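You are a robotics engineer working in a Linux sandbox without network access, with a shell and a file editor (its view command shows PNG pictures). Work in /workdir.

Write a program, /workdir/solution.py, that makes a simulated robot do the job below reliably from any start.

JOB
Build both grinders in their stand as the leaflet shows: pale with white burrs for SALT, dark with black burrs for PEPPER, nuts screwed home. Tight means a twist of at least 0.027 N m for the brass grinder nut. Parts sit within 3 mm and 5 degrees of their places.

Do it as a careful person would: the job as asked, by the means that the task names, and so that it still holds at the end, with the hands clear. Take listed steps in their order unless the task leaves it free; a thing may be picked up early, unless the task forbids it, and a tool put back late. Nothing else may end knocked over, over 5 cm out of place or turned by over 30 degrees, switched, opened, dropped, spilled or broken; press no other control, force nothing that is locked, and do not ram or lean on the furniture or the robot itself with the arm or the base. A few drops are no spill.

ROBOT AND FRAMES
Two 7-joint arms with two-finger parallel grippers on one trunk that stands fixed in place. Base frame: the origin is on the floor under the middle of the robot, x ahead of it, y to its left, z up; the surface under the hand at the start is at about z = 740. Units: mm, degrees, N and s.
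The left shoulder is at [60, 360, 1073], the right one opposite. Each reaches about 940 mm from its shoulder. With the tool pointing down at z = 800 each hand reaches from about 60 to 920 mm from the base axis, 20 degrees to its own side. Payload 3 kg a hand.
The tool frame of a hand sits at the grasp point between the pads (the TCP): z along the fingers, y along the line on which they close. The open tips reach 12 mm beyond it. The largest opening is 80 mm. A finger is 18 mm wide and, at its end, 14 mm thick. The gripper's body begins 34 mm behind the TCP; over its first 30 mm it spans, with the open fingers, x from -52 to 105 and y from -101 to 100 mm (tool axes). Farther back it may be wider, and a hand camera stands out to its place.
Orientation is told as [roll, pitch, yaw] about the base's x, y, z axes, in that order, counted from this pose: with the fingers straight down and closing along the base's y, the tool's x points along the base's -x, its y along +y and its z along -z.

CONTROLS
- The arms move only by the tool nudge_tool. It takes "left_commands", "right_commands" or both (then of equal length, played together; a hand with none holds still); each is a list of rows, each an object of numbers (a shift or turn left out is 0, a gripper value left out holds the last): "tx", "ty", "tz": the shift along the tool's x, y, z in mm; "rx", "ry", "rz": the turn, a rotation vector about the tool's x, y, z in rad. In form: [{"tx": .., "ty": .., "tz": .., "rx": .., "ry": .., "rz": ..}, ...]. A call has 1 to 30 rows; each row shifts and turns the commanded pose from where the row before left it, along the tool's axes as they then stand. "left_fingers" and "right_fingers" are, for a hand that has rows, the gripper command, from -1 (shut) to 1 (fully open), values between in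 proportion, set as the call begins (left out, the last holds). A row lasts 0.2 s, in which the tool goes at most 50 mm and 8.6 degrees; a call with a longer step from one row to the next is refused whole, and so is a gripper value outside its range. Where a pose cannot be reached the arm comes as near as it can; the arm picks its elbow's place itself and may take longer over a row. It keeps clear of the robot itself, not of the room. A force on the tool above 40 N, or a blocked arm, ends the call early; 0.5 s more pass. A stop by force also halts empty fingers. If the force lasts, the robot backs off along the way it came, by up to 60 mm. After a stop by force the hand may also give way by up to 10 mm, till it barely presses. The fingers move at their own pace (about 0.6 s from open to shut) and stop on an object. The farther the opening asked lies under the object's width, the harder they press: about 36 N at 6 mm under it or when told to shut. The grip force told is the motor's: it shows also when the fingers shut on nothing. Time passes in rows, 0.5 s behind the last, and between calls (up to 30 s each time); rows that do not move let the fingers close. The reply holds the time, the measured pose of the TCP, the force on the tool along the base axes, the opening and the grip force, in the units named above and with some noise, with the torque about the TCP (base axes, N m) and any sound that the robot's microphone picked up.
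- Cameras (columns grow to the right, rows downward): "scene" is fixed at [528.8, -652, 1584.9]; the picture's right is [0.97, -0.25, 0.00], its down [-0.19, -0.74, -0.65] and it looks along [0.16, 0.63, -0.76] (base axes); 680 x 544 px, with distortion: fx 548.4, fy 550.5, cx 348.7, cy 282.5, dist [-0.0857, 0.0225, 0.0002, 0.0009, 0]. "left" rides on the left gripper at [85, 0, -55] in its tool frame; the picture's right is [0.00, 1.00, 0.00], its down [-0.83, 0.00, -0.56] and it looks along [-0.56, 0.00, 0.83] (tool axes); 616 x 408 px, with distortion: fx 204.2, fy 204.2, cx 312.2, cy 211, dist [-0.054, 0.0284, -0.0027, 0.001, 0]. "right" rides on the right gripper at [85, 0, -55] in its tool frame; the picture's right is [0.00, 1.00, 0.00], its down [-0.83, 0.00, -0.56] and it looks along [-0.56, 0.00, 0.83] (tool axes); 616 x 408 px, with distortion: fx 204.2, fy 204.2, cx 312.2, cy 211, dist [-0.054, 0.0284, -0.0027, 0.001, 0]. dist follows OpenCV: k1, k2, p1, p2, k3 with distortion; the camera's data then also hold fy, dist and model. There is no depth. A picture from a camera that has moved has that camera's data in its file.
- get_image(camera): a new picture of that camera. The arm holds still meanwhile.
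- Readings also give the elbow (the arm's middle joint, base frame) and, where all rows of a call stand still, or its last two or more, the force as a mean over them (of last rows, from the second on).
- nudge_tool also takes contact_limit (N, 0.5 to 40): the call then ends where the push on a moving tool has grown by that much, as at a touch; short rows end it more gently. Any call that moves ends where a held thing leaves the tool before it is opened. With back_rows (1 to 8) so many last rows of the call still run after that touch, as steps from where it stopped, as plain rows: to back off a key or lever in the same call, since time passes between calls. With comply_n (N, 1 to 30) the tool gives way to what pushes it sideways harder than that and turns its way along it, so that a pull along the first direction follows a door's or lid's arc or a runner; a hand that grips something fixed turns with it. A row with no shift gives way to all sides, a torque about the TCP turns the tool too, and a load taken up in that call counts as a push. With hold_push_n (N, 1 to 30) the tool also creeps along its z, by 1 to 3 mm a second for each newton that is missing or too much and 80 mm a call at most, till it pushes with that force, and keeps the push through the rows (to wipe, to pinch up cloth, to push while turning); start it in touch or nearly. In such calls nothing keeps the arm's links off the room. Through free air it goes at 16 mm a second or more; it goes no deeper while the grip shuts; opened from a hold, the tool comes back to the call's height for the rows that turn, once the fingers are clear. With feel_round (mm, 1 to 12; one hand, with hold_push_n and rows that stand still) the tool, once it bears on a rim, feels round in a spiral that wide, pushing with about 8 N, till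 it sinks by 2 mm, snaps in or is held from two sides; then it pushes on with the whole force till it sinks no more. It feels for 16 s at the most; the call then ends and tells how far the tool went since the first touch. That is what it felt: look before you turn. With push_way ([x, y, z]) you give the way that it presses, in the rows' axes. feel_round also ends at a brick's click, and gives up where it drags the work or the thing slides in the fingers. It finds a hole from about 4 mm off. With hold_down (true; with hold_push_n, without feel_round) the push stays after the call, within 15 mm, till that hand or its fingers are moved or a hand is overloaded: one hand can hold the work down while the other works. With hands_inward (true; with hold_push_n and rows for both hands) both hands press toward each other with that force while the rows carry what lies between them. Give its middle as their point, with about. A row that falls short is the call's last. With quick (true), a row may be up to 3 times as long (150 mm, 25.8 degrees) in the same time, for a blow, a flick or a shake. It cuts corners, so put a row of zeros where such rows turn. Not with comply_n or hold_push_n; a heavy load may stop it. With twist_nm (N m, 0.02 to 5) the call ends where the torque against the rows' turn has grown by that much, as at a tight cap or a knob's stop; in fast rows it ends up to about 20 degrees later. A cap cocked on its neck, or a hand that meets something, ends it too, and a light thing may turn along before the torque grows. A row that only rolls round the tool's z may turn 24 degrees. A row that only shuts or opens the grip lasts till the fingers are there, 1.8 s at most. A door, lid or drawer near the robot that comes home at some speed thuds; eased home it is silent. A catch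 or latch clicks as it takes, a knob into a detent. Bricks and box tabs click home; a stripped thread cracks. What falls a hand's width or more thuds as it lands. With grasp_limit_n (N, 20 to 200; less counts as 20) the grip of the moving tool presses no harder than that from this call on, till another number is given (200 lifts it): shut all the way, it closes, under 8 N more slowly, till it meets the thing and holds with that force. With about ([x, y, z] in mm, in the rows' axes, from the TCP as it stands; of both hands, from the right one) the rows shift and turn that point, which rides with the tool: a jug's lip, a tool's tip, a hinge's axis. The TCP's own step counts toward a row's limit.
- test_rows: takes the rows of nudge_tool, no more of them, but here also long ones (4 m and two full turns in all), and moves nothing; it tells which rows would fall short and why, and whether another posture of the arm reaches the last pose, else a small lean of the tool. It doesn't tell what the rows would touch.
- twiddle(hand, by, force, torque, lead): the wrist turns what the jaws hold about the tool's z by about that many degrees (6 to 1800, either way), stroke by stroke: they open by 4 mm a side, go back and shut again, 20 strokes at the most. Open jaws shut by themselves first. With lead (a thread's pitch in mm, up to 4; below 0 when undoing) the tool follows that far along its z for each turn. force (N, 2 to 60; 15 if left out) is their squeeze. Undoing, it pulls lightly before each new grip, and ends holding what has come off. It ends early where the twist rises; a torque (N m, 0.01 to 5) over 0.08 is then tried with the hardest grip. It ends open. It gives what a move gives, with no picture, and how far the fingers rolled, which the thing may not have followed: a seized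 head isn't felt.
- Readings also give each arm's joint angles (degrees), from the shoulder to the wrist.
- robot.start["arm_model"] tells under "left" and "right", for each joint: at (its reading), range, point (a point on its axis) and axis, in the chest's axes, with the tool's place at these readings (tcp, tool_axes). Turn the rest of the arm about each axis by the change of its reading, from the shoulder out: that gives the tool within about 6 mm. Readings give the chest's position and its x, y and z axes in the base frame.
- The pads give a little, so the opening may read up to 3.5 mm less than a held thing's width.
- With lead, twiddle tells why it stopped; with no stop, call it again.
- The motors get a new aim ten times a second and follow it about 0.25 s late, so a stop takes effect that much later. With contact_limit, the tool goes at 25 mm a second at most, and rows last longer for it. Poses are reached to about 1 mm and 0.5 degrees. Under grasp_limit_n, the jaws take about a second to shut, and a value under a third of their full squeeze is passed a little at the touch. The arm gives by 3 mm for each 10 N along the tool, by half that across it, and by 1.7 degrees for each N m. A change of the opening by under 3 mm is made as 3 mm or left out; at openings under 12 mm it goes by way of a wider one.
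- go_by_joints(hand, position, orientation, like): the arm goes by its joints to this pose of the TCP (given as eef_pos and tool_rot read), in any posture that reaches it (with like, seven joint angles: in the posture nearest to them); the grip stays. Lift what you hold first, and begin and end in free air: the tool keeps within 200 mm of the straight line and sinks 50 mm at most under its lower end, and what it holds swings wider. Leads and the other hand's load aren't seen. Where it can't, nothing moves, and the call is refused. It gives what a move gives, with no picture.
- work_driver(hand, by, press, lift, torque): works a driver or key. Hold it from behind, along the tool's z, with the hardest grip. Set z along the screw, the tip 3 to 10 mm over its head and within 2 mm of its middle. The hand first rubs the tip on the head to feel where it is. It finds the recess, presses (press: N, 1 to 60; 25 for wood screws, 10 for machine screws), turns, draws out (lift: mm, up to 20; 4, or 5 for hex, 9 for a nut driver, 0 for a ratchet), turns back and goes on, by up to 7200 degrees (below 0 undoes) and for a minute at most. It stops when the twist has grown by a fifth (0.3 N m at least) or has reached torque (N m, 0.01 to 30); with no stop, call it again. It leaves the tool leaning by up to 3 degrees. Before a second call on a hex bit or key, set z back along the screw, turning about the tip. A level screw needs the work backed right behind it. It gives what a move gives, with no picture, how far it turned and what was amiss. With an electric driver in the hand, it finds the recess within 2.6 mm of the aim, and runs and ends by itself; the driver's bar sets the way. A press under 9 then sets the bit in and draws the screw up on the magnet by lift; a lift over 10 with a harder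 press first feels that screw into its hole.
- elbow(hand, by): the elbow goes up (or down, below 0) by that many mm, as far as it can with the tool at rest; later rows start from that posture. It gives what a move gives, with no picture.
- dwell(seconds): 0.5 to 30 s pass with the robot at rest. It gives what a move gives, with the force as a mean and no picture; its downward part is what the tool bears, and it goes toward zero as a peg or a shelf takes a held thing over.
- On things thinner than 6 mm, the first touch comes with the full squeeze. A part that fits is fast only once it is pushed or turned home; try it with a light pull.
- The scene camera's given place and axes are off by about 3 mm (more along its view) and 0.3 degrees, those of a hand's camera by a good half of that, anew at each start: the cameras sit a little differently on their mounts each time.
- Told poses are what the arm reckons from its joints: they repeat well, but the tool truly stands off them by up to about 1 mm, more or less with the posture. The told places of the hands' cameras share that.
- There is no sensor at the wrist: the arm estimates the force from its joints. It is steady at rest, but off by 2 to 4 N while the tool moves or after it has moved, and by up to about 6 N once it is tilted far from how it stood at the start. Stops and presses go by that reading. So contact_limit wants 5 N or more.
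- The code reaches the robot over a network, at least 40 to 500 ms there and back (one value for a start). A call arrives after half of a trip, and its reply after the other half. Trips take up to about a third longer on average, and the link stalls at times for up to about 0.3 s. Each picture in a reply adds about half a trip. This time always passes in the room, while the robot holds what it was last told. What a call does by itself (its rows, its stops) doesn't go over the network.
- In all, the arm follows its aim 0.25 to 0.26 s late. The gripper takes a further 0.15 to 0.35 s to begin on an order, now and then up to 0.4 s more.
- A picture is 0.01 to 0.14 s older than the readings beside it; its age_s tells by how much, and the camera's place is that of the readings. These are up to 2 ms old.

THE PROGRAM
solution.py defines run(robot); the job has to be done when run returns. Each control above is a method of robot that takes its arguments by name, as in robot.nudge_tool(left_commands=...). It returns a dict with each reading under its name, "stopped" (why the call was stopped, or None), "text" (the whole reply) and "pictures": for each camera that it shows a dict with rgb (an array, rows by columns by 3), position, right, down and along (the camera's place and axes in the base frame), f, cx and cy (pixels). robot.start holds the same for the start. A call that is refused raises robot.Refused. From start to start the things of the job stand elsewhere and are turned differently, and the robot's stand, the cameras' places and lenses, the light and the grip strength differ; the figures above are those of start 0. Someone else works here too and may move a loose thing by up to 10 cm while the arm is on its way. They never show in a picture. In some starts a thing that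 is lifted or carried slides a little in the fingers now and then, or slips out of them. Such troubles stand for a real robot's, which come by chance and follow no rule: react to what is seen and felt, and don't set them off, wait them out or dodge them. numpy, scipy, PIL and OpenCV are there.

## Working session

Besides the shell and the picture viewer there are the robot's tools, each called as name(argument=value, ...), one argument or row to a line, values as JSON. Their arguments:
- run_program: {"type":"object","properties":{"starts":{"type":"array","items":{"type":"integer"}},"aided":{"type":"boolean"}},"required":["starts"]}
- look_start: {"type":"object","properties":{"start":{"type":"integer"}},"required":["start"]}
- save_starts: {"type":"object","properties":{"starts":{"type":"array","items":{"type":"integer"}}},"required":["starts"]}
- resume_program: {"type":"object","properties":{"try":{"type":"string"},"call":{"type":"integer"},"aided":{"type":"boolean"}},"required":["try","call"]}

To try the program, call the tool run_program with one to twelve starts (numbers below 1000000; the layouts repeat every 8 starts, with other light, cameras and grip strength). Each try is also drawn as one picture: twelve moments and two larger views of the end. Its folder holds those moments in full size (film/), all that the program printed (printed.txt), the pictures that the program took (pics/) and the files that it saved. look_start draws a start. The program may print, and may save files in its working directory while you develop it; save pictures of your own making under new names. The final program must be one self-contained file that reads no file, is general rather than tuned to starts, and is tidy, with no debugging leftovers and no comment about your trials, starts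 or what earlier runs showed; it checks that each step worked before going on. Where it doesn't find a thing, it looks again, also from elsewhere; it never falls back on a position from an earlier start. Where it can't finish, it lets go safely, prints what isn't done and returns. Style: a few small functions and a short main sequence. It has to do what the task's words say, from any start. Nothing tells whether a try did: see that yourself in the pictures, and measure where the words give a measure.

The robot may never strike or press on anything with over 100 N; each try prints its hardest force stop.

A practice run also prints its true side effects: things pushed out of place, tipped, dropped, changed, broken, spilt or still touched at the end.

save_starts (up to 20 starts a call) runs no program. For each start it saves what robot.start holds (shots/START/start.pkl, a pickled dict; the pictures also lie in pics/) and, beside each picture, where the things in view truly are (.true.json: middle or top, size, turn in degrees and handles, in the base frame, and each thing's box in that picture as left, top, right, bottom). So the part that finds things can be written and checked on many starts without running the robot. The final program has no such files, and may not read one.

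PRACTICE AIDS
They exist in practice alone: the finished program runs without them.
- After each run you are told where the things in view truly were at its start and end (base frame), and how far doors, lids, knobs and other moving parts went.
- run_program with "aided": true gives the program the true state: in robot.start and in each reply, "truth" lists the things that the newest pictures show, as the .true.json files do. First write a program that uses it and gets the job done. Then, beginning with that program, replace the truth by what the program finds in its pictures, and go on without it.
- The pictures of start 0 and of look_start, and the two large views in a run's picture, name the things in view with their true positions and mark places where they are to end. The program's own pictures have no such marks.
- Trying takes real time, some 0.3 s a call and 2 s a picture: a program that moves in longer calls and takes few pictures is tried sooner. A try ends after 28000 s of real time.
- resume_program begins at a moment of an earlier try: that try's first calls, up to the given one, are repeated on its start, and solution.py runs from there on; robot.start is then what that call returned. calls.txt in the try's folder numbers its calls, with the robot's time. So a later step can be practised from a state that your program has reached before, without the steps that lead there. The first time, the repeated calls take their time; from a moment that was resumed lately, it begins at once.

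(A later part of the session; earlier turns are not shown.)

run_program(
  starts=[36,37,38,39,40,41,42,43],
)

```text
start 36: the program ran to its end; ended at 1619 s after 706 calls; force stops 0; side effects: none; picture: runs/033_start36/film.png
truly, at the start (base frame, mm): grinder stand middle [796.0, -44.0, 751.0], turned -113.0 degrees; grinder foot middle [697.0, 143.0, 751.0], turned -89.0 degrees; white burr shaft middle [864.0, -289.0, 818.0], turned -91.0 degrees; white burr ring middle [633.0, 185.0, 749.0], turned -94.0 degrees; grinder spring middle [670.0, 88.0, 751.0], turned -66.0 degrees; pale grinder body middle [945.0, 263.0, 785.0], turned -91.0 degrees; pale grinder crown middle [748.0, 289.0, 759.0], turned -101.0 degrees; grinder foot middle [654.0, -128.0, 751.0], turned -99.0 degrees; black burr shaft middle [865.0, -219.0, 818.0], turned -91.0 degrees; black burr ring middle [643.0, -224.0, 749.0], turned -97.0 degrees; grinder spring middle [684.0, -192.0, 751.0], turned -88.0 degrees; dark grinder body middle [855.0, 249.0, 785.0], turned -78.0 degrees; dark grinder crown middle [742.0, -258.0, 759.0], turned -68.0 degrees; brass grinder nut middle [792.0, 399.0, 748.0], turned -122.0 degrees; brass grinder nut middle [640.0, -280.0, 748.0], turned -94.0 degrees; drying rack arm middle [761.0, 528.0, 760.0], turned -90.0 degrees
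truly, at the end (base frame, mm): grinder stand middle [796.0, -43.0, 751.0], turned -113.0 degrees; grinder foot middle [817.0, 3.0, 765.0], turned -124.0 degrees; pale grinder body middle [818.0, 3.0, 815.0], turned -120.0 degrees; pale grinder crown middle [818.0, 3.0, 872.0], turned -130.0 degrees; grinder foot middle [777.0, -89.0, 765.0], turned -70.0 degrees; black burr shaft middle [777.0, -88.0, 830.0], turned -60.0 degrees; dark grinder body middle [777.0, -88.0, 815.0], turned -83.0 degrees; dark grinder crown middle [777.0, -88.0, 872.0], turned -56.0 degrees; brass grinder nut middle [818.0, 3.0, 901.0], turned -160.0 degrees; brass grinder nut middle [777.0, -88.0, 901.0], turned -82.0 degrees; drying rack arm middle [761.0, 573.0, 760.0], turned -90.0 degrees; drying rack arm middle [761.0, 618.0, 760.0], turned -90.0 degrees; pizza box lid flap middle [780.0, -592.0, 741.0], turned to 0.0 degrees (shut 90.0, open 0.0); drying rack arm middle [761.0, 663.0, 760.0], turned -90.0 degrees; dowel rest middle [765.0, 640.0, 750.0], turned -90.0 degrees; shaft block middle [865.0, -254.0, 749.0], turned -91.0 degrees
truly, parts that move: pizza box lid flap turns from 90 (shut) to 0 (open) degrees: 0 at the start, 0 to 0 on the way, 0 at the end; pizza box left lid wing turns from 90 (shut) to 0 (open) degrees: 0 at the start, 0 to 0 on the way, 0 at the end; pizza box lid turns from 90 (shut) to 0 (open) degrees: 0 at the start, 0 to 0 on the way, 0 at the end
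SALT: built
PEPPER: built

start 37: the program ran to its end; ended at 1324 s after 619 calls; force stops 0; side effects: none; picture: runs/033_start37/film.png
truly, at the start (base frame, mm): grinder stand middle [751.0, -7.0, 751.0], turned -69.0 degrees; grinder foot middle [638.0, 165.0, 751.0], turned -82.0 degrees; white burr shaft middle [882.0, -197.0, 818.0], turned -94.0 degrees; white burr ring middle [620.0, 236.0, 749.0], turned -115.0 degrees; grinder spring middle [793.0, 160.0, 751.0], turned -57.0 degrees; pale grinder body middle [861.0, 341.0, 785.0], turned -113.0 degrees; pale grinder crown middle [763.0, 289.0, 759.0], turned -73.0 degrees; grinder foot middle [624.0, -183.0, 751.0], turned -105.0 degrees; black burr shaft middle [887.0, -127.0, 818.0], turned -94.0 degrees; black burr ring middle [800.0, -182.0, 749.0], turned -104.0 degrees; grinder spring middle [718.0, -186.0, 751.0], turned -82.0 degrees; dark grinder body middle [859.0, 238.0, 785.0], turned -100.0 degrees; dark grinder crown middle [762.0, -290.0, 759.0], turned -97.0 degrees; brass grinder nut middle [725.0, 222.0, 748.0], turned -81.0 degrees; brass grinder nut middle [799.0, -387.0, 748.0], turned -89.0 degrees; drying rack arm middle [761.0, 528.0, 760.0], turned -90.0 degrees
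truly, at the end (base frame, mm): grinder stand middle [751.0, -7.0, 751.0], turned -69.0 degrees; grinder foot middle [733.0, 40.0, 765.0], turned -80.0 degrees; pale grinder body middle [733.0, 41.0, 815.0], turned -137.0 degrees; pale grinder crown middle [733.0, 40.0, 872.0], turned -100.0 degrees; grinder foot middle [769.0, -55.0, 765.0], turned -88.0 degrees; black burr shaft middle [769.0, -55.0, 830.0], turned -60.0 degrees; dark grinder body middle [769.0, -55.0, 815.0], turned -82.0 degrees; dark grinder crown middle [769.0, -55.0, 872.0], turned -57.0 degrees; brass grinder nut middle [733.0, 40.0, 901.0], turned -106.0 degrees; pizza box lid flap middle [780.0, -592.0, 741.0], turned to 0.0 degrees (shut 90.0, open 0.0); pizza box left lid wing middle [672.0, -701.0, 741.0], turned to 0.0 degrees (shut 90.0, open 0.0); pizza box lid middle [780.0, -704.0, 741.0], turned to 0.0 degrees (shut 90.0, open 0.0)
truly, parts that move: pizza box lid flap turns from 90 (shut) to 0 (open) degrees: 0 at the start, 0 to 0 on the way, 0 at the end; pizza box left lid wing turns from 90 (shut) to 0 (open) degrees: 0 at the start, 0 to 0 on the way, 0 at the end; pizza box lid turns from 90 (shut) to 0 (open) degrees: 0 at the start, 0 to 0 on the way, 0 at the end
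SALT: built
PEPPER: built

start 38: the program ran to its end; ended at 1485 s after 680 calls; force stops 0; side effects: none; picture: runs/033_start38/film.png
truly, at the start (base frame, mm): grinder stand middle [800.0, -47.0, 751.0], turned -96.0 degrees; grinder foot middle [682.0, 97.0, 751.0], turned -61.0 degrees; white burr shaft middle [898.0, -236.0, 818.0], turned -91.0 degrees; white burr ring middle [621.0, 222.0, 749.0], turned -87.0 degrees; grinder spring middle [776.0, 208.0, 751.0], turned -70.0 degrees; pale grinder body middle [887.0, 310.0, 785.0], turned -85.0 degrees; pale grinder crown middle [694.0, 192.0, 759.0], turned -97.0 degrees; grinder foot middle [651.0, -44.0, 751.0], turned -122.0 degrees; black burr shaft middle [899.0, -166.0, 818.0], turned -91.0 degrees; black burr ring middle [600.0, -201.0, 749.0], turned -93.0 degrees; grinder spring middle [730.0, -221.0, 751.0], turned -98.0 degrees; dark grinder body middle [837.0, 167.0, 785.0], turned -104.0 degrees; dark grinder crown middle [684.0, -278.0, 759.0], turned -105.0 degrees; brass grinder nut middle [643.0, 359.0, 748.0], turned -91.0 degrees; brass grinder nut middle [787.0, -398.0, 748.0], turned -126.0 degrees; drying rack arm middle [761.0, 528.0, 760.0], turned -90.0 degrees
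truly, at the end (base frame, mm): grinder stand middle [800.0, -47.0, 751.0], turned -96.0 degrees; grinder foot middle [804.0, 2.0, 765.0], turned -106.0 degrees; pale grinder body middle [804.0, 1.0, 815.0], turned -105.0 degrees; pale grinder crown middle [804.0, 1.0, 872.0], turned -103.0 degrees; grinder foot middle [794.0, -97.0, 765.0], turned -129.0 degrees; black burr shaft middle [794.0, -97.0, 830.0], turned -95.0 degrees; dark grinder body middle [794.0, -97.0, 815.0], turned -81.0 degrees; dark grinder crown middle [794.0, -97.0, 872.0], turned -91.0 degrees; brass grinder nut middle [804.0, 1.0, 901.0], turned -122.0 degrees; brass grinder nut middle [794.0, -97.0, 901.0], turned -111.0 degrees; drying rack arm middle [761.0, 528.0, 760.0], turned -90.0 degrees; drying rack arm middle [761.0, 573.0, 760.0], turned -90.0 degrees; drying rack arm middle [761.0, 618.0, 760.0], turned -90.0 degrees; pizza box lid flap middle [780.0, -592.0, 741.0], turned to 0.0 degrees (shut 90.0, open 0.0); drying rack arm middle [761.0, 663.0, 760.0], turned -90.0 degrees; dowel rest middle [765.0, 640.0, 750.0], turned -90.0 degrees
truly, parts that move: pizza box lid flap turns from 90 (shut) to 0 (open) degrees: 0 at the start, 0 to 0 on the way, 0 at the end
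SALT: built
PEPPER: built

start 39: the program ran to its end; ended at 1311 s after 668 calls; force stops 0; side effects: none; picture: runs/033_start39/film.png
truly, at the start (base frame, mm): grinder stand middle [790.0, -44.0, 751.0], turned -77.0 degrees; grinder foot middle [630.0, 121.0, 751.0], turned -88.0 degrees; white burr shaft middle [889.0, -323.0, 818.0], turned -72.0 degrees; white burr ring middle [690.0, 238.0, 749.0], turned -98.0 degrees; grinder spring middle [818.0, 222.0, 751.0], turned -63.0 degrees; pale grinder body middle [854.0, 317.0, 785.0], turned -95.0 degrees; pale grinder crown middle [772.0, 286.0, 759.0], turned -116.0 degrees; grinder foot middle [641.0, -141.0, 751.0], turned -78.0 degrees; black burr shaft middle [867.0, -256.0, 818.0], turned -72.0 degrees; black burr ring middle [684.0, -215.0, 749.0], turned -123.0 degrees; grinder spring middle [800.0, -205.0, 751.0], turned -69.0 degrees; dark grinder body middle [890.0, 216.0, 785.0], turned -101.0 degrees; dark grinder crown middle [778.0, -263.0, 759.0], turned -84.0 degrees; brass grinder nut middle [659.0, 312.0, 748.0], turned -126.0 degrees; brass grinder nut middle [625.0, -257.0, 748.0], turned -96.0 degrees; shaft block middle [878.0, -290.0, 749.0], turned -72.0 degrees
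truly, at the end (base frame, mm): grinder stand middle [790.0, -44.0, 751.0], turned -77.0 degrees; grinder foot middle [778.0, 6.0, 765.0], turned -89.0 degrees; pale grinder body middle [777.0, 5.0, 815.0], turned -118.0 degrees; pale grinder crown middle [778.0, 6.0, 872.0], turned -132.0 degrees; grinder foot middle [801.0, -92.0, 765.0], turned -73.0 degrees; black burr shaft middle [802.0, -91.0, 831.0], turned -57.0 degrees; dark grinder body middle [802.0, -91.0, 815.0], turned -114.0 degrees; dark grinder crown middle [802.0, -91.0, 872.0], turned -55.0 degrees; brass grinder nut middle [778.0, 6.0, 901.0], turned -149.0 degrees; brass grinder nut middle [802.0, -91.0, 901.0], turned -91.0 degrees; drying rack arm middle [761.0, 528.0, 760.0], turned -90.0 degrees; drying rack arm middle [761.0, 573.0, 760.0], turned -90.0 degrees; drying rack arm middle [761.0, 618.0, 760.0], turned -90.0 degrees; pizza box lid flap middle [780.0, -592.0, 741.0], turned to 0.0 degrees (shut 90.0, open 0.0); drying rack arm middle [761.0, 663.0, 760.0], turned -90.0 degrees; dowel rest middle [765.0, 640.0, 750.0], turned -90.0 degrees
truly, parts that move: pizza box lid flap turns from 90 (shut) to 0 (open) degrees: 0 at the start, 0 to 0 on the way, 0 at the end
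The foot for PEPPER: a part has been moved
SALT: built
PEPPER: built

start 40: the program ran to its end; ended at 1212 s after 608 calls; force stops 0; side effects: none; picture: runs/033_start40/film.png
truly, at the start (base frame, mm): grinder stand middle [774.0, -31.0, 751.0], turned -74.0 degrees; grinder foot middle [640.0, 118.0, 751.0], turned -84.0 degrees; white burr shaft middle [861.0, -310.0, 818.0], turned -86.0 degrees; white burr ring middle [654.0, 252.0, 749.0], turned -58.0 degrees; grinder spring middle [829.0, 127.0, 751.0], turned -107.0 degrees; pale grinder body middle [895.0, 302.0, 785.0], turned -94.0 degrees; pale grinder crown middle [784.0, 278.0, 759.0], turned -73.0 degrees; grinder foot middle [646.0, -42.0, 751.0], turned -58.0 degrees; black burr shaft middle [856.0, -240.0, 818.0], turned -86.0 degrees; black burr ring middle [632.0, -233.0, 749.0], turned -67.0 degrees; grinder spring middle [809.0, -176.0, 751.0], turned -97.0 degrees; dark grinder body middle [813.0, 193.0, 785.0], turned -80.0 degrees; dark grinder crown middle [707.0, -288.0, 759.0], turned -72.0 degrees; brass grinder nut middle [886.0, 370.0, 748.0], turned -130.0 degrees; brass grinder nut middle [752.0, -381.0, 748.0], turned -68.0 degrees; drying rack arm middle [761.0, 708.0, 760.0], turned -90.0 degrees
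truly, at the end (base frame, mm): grinder stand middle [774.0, -31.0, 751.0], turned -74.0 degrees; grinder foot middle [760.0, 16.0, 765.0], turned -85.0 degrees; pale grinder body middle [760.0, 16.0, 815.0], turned -116.0 degrees; pale grinder crown middle [760.0, 15.0, 872.0], turned -98.0 degrees; grinder foot middle [788.0, -79.0, 765.0], turned -55.0 degrees; black burr shaft middle [789.0, -79.0, 831.0], turned -44.0 degrees; dark grinder body middle [789.0, -79.0, 815.0], turned -38.0 degrees; dark grinder crown middle [789.0, -79.0, 872.0], turned -40.0 degrees; brass grinder nut middle [760.0, 16.0, 901.0], turned -167.0 degrees; brass grinder nut middle [789.0, -79.0, 901.0], turned -45.0 degrees; drying rack arm middle [761.0, 528.0, 760.0], turned -90.0 degrees; drying rack arm middle [761.0, 573.0, 760.0], turned -90.0 degrees; pizza box lid flap middle [780.0, -592.0, 741.0], turned to 0.0 degrees (shut 90.0, open 0.0); shaft block middle [859.0, -275.0, 749.0], turned -85.0 degrees; dowel rest middle [765.0, 640.0, 750.0], turned -90.0 degrees; pizza box left lid wing middle [672.0, -701.0, 741.0], turned to 0.0 degrees (shut 90.0, open 0.0)
truly, parts that move: pizza box lid flap turns from 90 (shut) to 0 (open) degrees: 0 at the start, 0 to 0 on the way, 0 at the end; pizza box left lid wing turns from 90 (shut) to 0 (open) degrees: 0 at the start, 0 to 0 on the way, 0 at the end
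SALT: built
PEPPER: built

start 41: the program ran to its end; ended at 1250 s after 691 calls; force stops 1, the hardest at 40 N; side effects: none; picture: runs/033_start41/film.png
truly, at the start (base frame, mm): grinder stand middle [758.0, -1.0, 751.0], turned -119.0 degrees; grinder foot middle [665.0, 177.0, 751.0], turned -83.0 degrees; white burr shaft middle [856.0, -281.0, 818.0], turned -94.0 degrees; white burr ring middle [681.0, 270.0, 749.0], turned -91.0 degrees; grinder spring middle [813.0, 178.0, 751.0], turned -104.0 degrees; pale grinder body middle [902.0, 324.0, 785.0], turned -79.0 degrees; pale grinder crown middle [746.0, 245.0, 759.0], turned -105.0 degrees; grinder foot middle [626.0, -187.0, 751.0], turned -103.0 degrees; black burr shaft middle [861.0, -211.0, 818.0], turned -94.0 degrees; black burr ring middle [693.0, -197.0, 749.0], turned -88.0 degrees; grinder spring middle [775.0, -186.0, 751.0], turned -58.0 degrees; dark grinder body middle [880.0, 205.0, 785.0], turned -113.0 degrees; dark grinder crown middle [725.0, -281.0, 759.0], turned -54.0 degrees; brass grinder nut middle [634.0, 282.0, 748.0], turned -66.0 degrees; brass grinder nut middle [675.0, -379.0, 748.0], turned -61.0 degrees; shaft block middle [859.0, -246.0, 749.0], turned -94.0 degrees
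truly, at the end (base frame, mm): grinder stand middle [758.0, -1.0, 751.0], turned -119.0 degrees; grinder foot middle [783.0, 42.0, 765.0], turned -85.0 degrees; pale grinder body middle [783.0, 42.0, 815.0], turned -120.0 degrees; pale grinder crown middle [783.0, 42.0, 872.0], turned -87.0 degrees; grinder foot middle [734.0, -46.0, 765.0], turned -94.0 degrees; black burr shaft middle [734.0, -46.0, 830.0], turned -42.0 degrees; dark grinder body middle [734.0, -46.0, 815.0], turned -133.0 degrees; dark grinder crown middle [734.0, -46.0, 872.0], turned -37.0 degrees; brass grinder nut middle [783.0, 42.0, 901.0], turned -86.0 degrees; brass grinder nut middle [734.0, -46.0, 901.0], turned -35.0 degrees; pizza box lid flap middle [780.0, -592.0, 741.0], turned to 0.0 degrees (shut 90.0, open 0.0); shaft block middle [859.0, -245.0, 749.0], turned -94.0 degrees; pizza box left lid wing middle [672.0, -701.0, 741.0], turned to 0.0 degrees (shut 90.0, open 0.0); pizza box lid middle [780.0, -704.0, 741.0], turned to 0.0 degrees (shut 90.0, open 0.0)
truly, parts that move: pizza box lid flap turns from 90 (shut) to 0 (open) degrees: 0 at the start, 0 to 0 on the way, 0 at the end; pizza box left lid wing turns from 90 (shut) to 0 (open) degrees: 0 at the start, 0 to 0 on the way, 0 at the end; pizza box lid turns from 90 (shut) to 0 (open) degrees: 0 at the start, 0 to 0 on the way, 0 at the end
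The foot for SALT: a part has been moved
SALT: built
PEPPER: built

start 42: the program ran to its end; ended at 1244 s after 637 calls; force stops 0; side effects: none; picture: runs/033_start42/film.png
truly, at the start (base frame, mm): grinder stand middle [770.0, -1.0, 751.0], turned -118.0 degrees; grinder foot middle [627.0, 104.0, 751.0], turned -116.0 degrees; white burr shaft middle [852.0, -321.0, 818.0], turned -96.0 degrees; white burr ring middle [672.0, 284.0, 749.0], turned -64.0 degrees; grinder spring middle [806.0, 140.0, 751.0], turned -116.0 degrees; pale grinder body middle [916.0, 318.0, 785.0], turned -74.0 degrees; pale grinder crown middle [747.0, 248.0, 759.0], turned -95.0 degrees; grinder foot middle [641.0, -180.0, 751.0], turned -54.0 degrees; black burr shaft middle [860.0, -251.0, 818.0], turned -96.0 degrees; black burr ring middle [715.0, -317.0, 749.0], turned -88.0 degrees; grinder spring middle [774.0, -176.0, 751.0], turned -123.0 degrees; dark grinder body middle [882.0, 238.0, 785.0], turned -97.0 degrees; dark grinder crown middle [751.0, -239.0, 759.0], turned -77.0 degrees; brass grinder nut middle [684.0, 372.0, 748.0], turned -53.0 degrees; brass grinder nut middle [627.0, -342.0, 748.0], turned -121.0 degrees; drying rack arm middle [761.0, 528.0, 760.0], turned -90.0 degrees
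truly, at the end (base frame, mm): grinder stand middle [770.0, -1.0, 751.0], turned -118.0 degrees; grinder foot middle [793.0, 44.0, 765.0], turned -115.0 degrees; pale grinder body middle [793.0, 44.0, 815.0], turned -111.0 degrees; pale grinder crown middle [792.0, 44.0, 872.0], turned -75.0 degrees; grinder foot middle [746.0, -46.0, 765.0], turned -47.0 degrees; black burr shaft middle [746.0, -45.0, 830.0], turned -68.0 degrees; dark grinder body middle [745.0, -45.0, 815.0], turned -128.0 degrees; dark grinder crown middle [746.0, -45.0, 872.0], turned -64.0 degrees; brass grinder nut middle [792.0, 45.0, 901.0], turned -81.0 degrees; brass grinder nut middle [746.0, -45.0, 901.0], turned -100.0 degrees; drying rack arm middle [761.0, 528.0, 760.0], turned -90.0 degrees; drying rack arm middle [761.0, 573.0, 760.0], turned -90.0 degrees; drying rack arm middle [761.0, 618.0, 760.0], turned -90.0 degrees; pizza box lid flap middle [780.0, -592.0, 741.0], turned to 0.0 degrees (shut 90.0, open 0.0); shaft block middle [856.0, -284.0, 749.0], turned -96.0 degrees; drying rack arm middle [761.0, 663.0, 760.0], turned -90.0 degrees
truly, parts that move: pizza box lid flap turns from 90 (shut) to 0 (open) degrees: 0 at the start, 0 to 0 on the way, 0 at the end
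SALT: built
PEPPER: built

start 43: the program ran to its end; ended at 1475 s after 711 calls; force stops 0; side effects: none; picture: runs/033_start43/film.png
truly, at the start (base frame, mm): grinder stand middle [751.0, -5.0, 751.0], turned -72.0 degrees; grinder foot middle [624.0, 141.0, 751.0], turned -111.0 degrees; white burr shaft middle [899.0, -243.0, 818.0], turned -93.0 degrees; white burr ring middle [716.0, 292.0, 749.0], turned -110.0 degrees; grinder spring middle [682.0, 160.0, 751.0], turned -93.0 degrees; pale grinder body middle [941.0, 270.0, 785.0], turned -58.0 degrees; pale grinder crown middle [844.0, 216.0, 759.0], turned -83.0 degrees; grinder foot middle [628.0, -90.0, 751.0], turned -111.0 degrees; black burr shaft middle [903.0, -173.0, 818.0], turned -93.0 degrees; black burr ring middle [696.0, -254.0, 749.0], turned -89.0 degrees; grinder spring middle [719.0, -210.0, 751.0], turned -71.0 degrees; dark grinder body middle [892.0, 137.0, 785.0], turned -107.0 degrees; dark grinder crown middle [801.0, -259.0, 759.0], turned -85.0 degrees; brass grinder nut middle [686.0, 368.0, 748.0], turned -111.0 degrees; brass grinder nut middle [737.0, -390.0, 748.0], turned -79.0 degrees; shaft block middle [901.0, -208.0, 749.0], turned -93.0 degrees
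truly, at the end (base frame, mm): grinder stand middle [751.0, -5.0, 751.0], turned -73.0 degrees; grinder foot middle [735.0, 43.0, 765.0], turned -114.0 degrees; pale grinder body middle [735.0, 43.0, 815.0], turned -77.0 degrees; pale grinder crown middle [736.0, 43.0, 872.0], turned -99.0 degrees; grinder foot middle [766.0, -51.0, 765.0], turned -100.0 degrees; black burr shaft middle [766.0, -50.0, 831.0], turned -55.0 degrees; dark grinder body middle [766.0, -51.0, 815.0], turned -63.0 degrees; dark grinder crown middle [766.0, -50.0, 872.0], turned -50.0 degrees; brass grinder nut middle [736.0, 43.0, 901.0], turned -146.0 degrees; brass grinder nut middle [766.0, -50.0, 901.0], turned -52.0 degrees; drying rack arm middle [761.0, 528.0, 760.0], turned -90.0 degrees; drying rack arm middle [761.0, 573.0, 760.0], turned -90.0 degrees; pizza box lid flap middle [780.0, -592.0, 741.0], turned to 0.0 degrees (shut 90.0, open 0.0); dowel rest middle [765.0, 640.0, 750.0], turned -90.0 degrees; pizza box left lid wing middle [672.0, -701.0, 741.0], turned to 0.0 degrees (shut 90.0, open 0.0); pizza box lid middle [780.0, -704.0, 741.0], turned to 0.0 degrees (shut 90.0, open 0.0)
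truly, parts that move: pizza box lid flap turns from 90 (shut) to 0 (open) degrees: 0 at the start, 0 to 0 on the way, 0 at the end; pizza box left lid wing turns from 90 (shut) to 0 (open) degrees: 0 at the start, 0 to 0 on the way, 0 at the end; pizza box lid turns from 90 (shut) to 0 (open) degrees: 0 at the start, 0 to 0 on the way, 0 at the end
SALT: built
PEPPER: built
```

View /workdir/runs/033_start37/film.png

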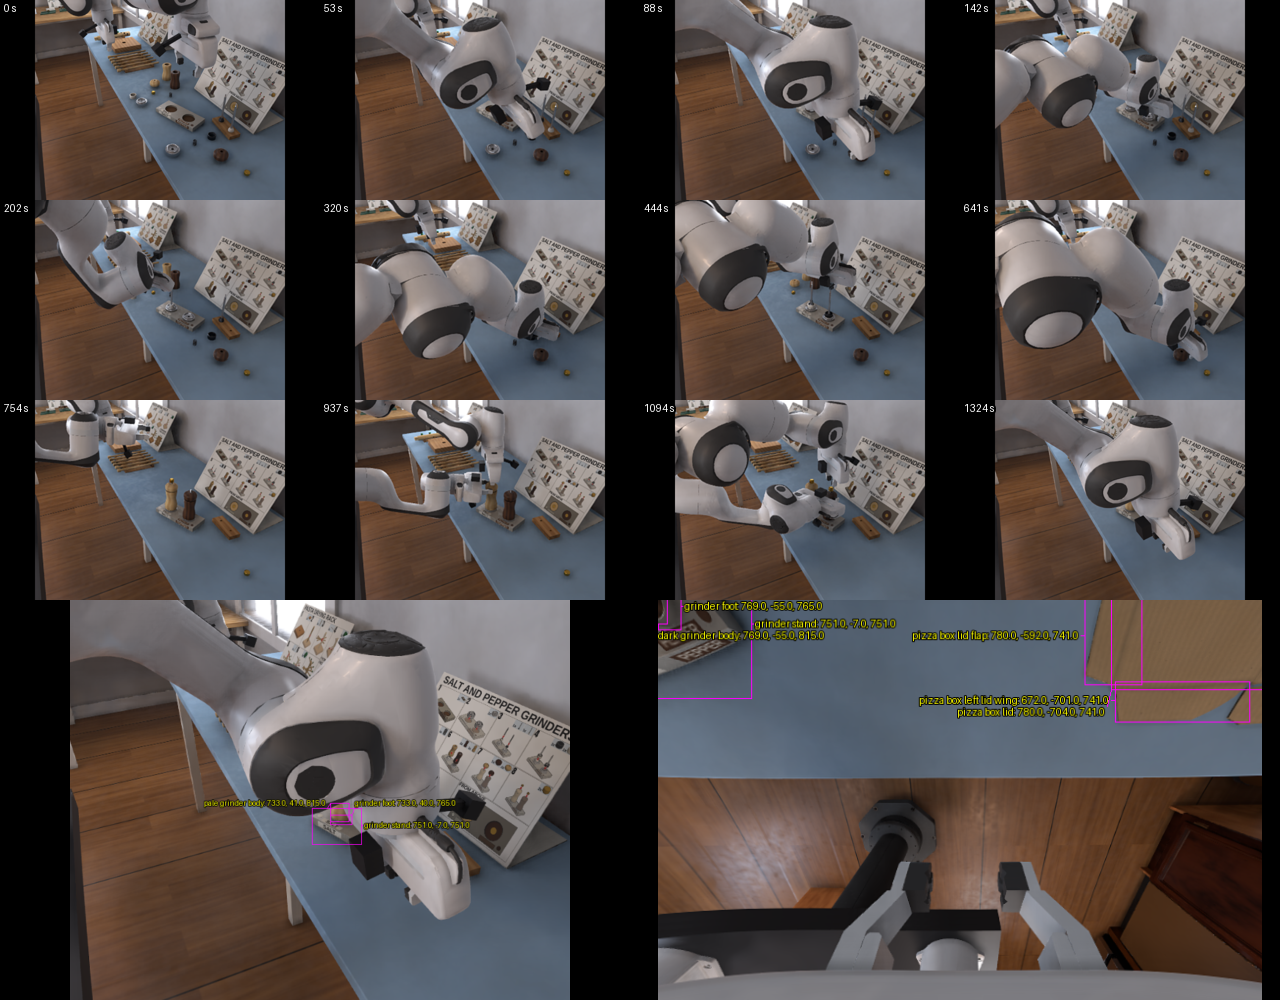

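```bash
cd /workdir; ls runs/033_start37 runs/033_start37/film; ls runs/033_start37/pics | tail -12; tail -5 runs/033_start37/calls.txt; grep -v -E '^[0-9]+ [0-9.]+ s [a-z_]+$' runs/033_start41/calls.txt | head
```

```text
runs/033_start37:
calls.txt
film
film.png
pics
printed.txt
solution.py

runs/033_start37/film:
00_0s.png
01_53s.png
02_88s.png
03_142s.png
04_202s.png
05_320s.png
06_444s.png
07_641s.png
08_754s.png
09_937s.png
10_1094s.png
11_1324s.png
595_right.json
595_right.png
598_right.json
598_right.png
612_right.json
612_right.png
615_right.json
615_right.png
632_right.json
632_right.png
669_right.json
669_right.png
615 1308.7 s nudge_tool
616 1311.0 s nudge_tool
617 1314.0 s nudge_tool
618 1321.5 s go_by_joints
619 1323.4 s nudge_tool
```

```bash
cd /workdir && python - <<'E'
import cv2,glob,numpy as np
fs=sorted(glob.glob('runs/033_start37/pics/*_right.png'))[-3:]
ims=[cv2.resize(cv2.imread(f)[120:408,160:460],None,fx=1.6,fy=1.6,interpolation=cv2.INTER_CUBIC) for f in fs]
cv2.imwrite('/tmp/m.png',np.hstack(ims)); print(fs)
E
python - <<'E'
import re
for s in range(36,44):
    L=[l.split() for l in open(f'/workdir/runs/033_start{s}/calls.txt')]
    tw=[float(l[1]) for l in L if l[3]=='twiddle']
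    gaps=[i for i in range(1,len(tw)) if tw[i]-tw[i-1]>60]
    print(s,len(tw),gaps,[l[1] for l in L if l[3]=='go_by_joints'])
E
```

```text
['runs/033_start37/pics/615_right.png', 'runs/033_start37/pics/632_right.png', 'runs/033_start37/pics/669_right.png']
36 60 [44] ['683.8', '704.1', '1335.4', '1387.3', '1617.5']
37 32 [16] ['754.0', '1011.9', '1075.1', '1321.5']
38 62 [46] ['713.2', '1184.9', '1243.4', '1482.7']
39 32 [16] ['771.0', '1015.4', '1071.0', '1309.4']
40 32 [16] ['666.6', '915.4', '972.0', '1210.1']
41 32 [16] ['730.2', '963.8', '1015.4', '1248.3']
42 32 [16] ['690.0', '710.4', '949.6', '1004.9', '1242.0']
43 32 [16] ['923.3', '1170.9', '1230.0', '1472.9']
```

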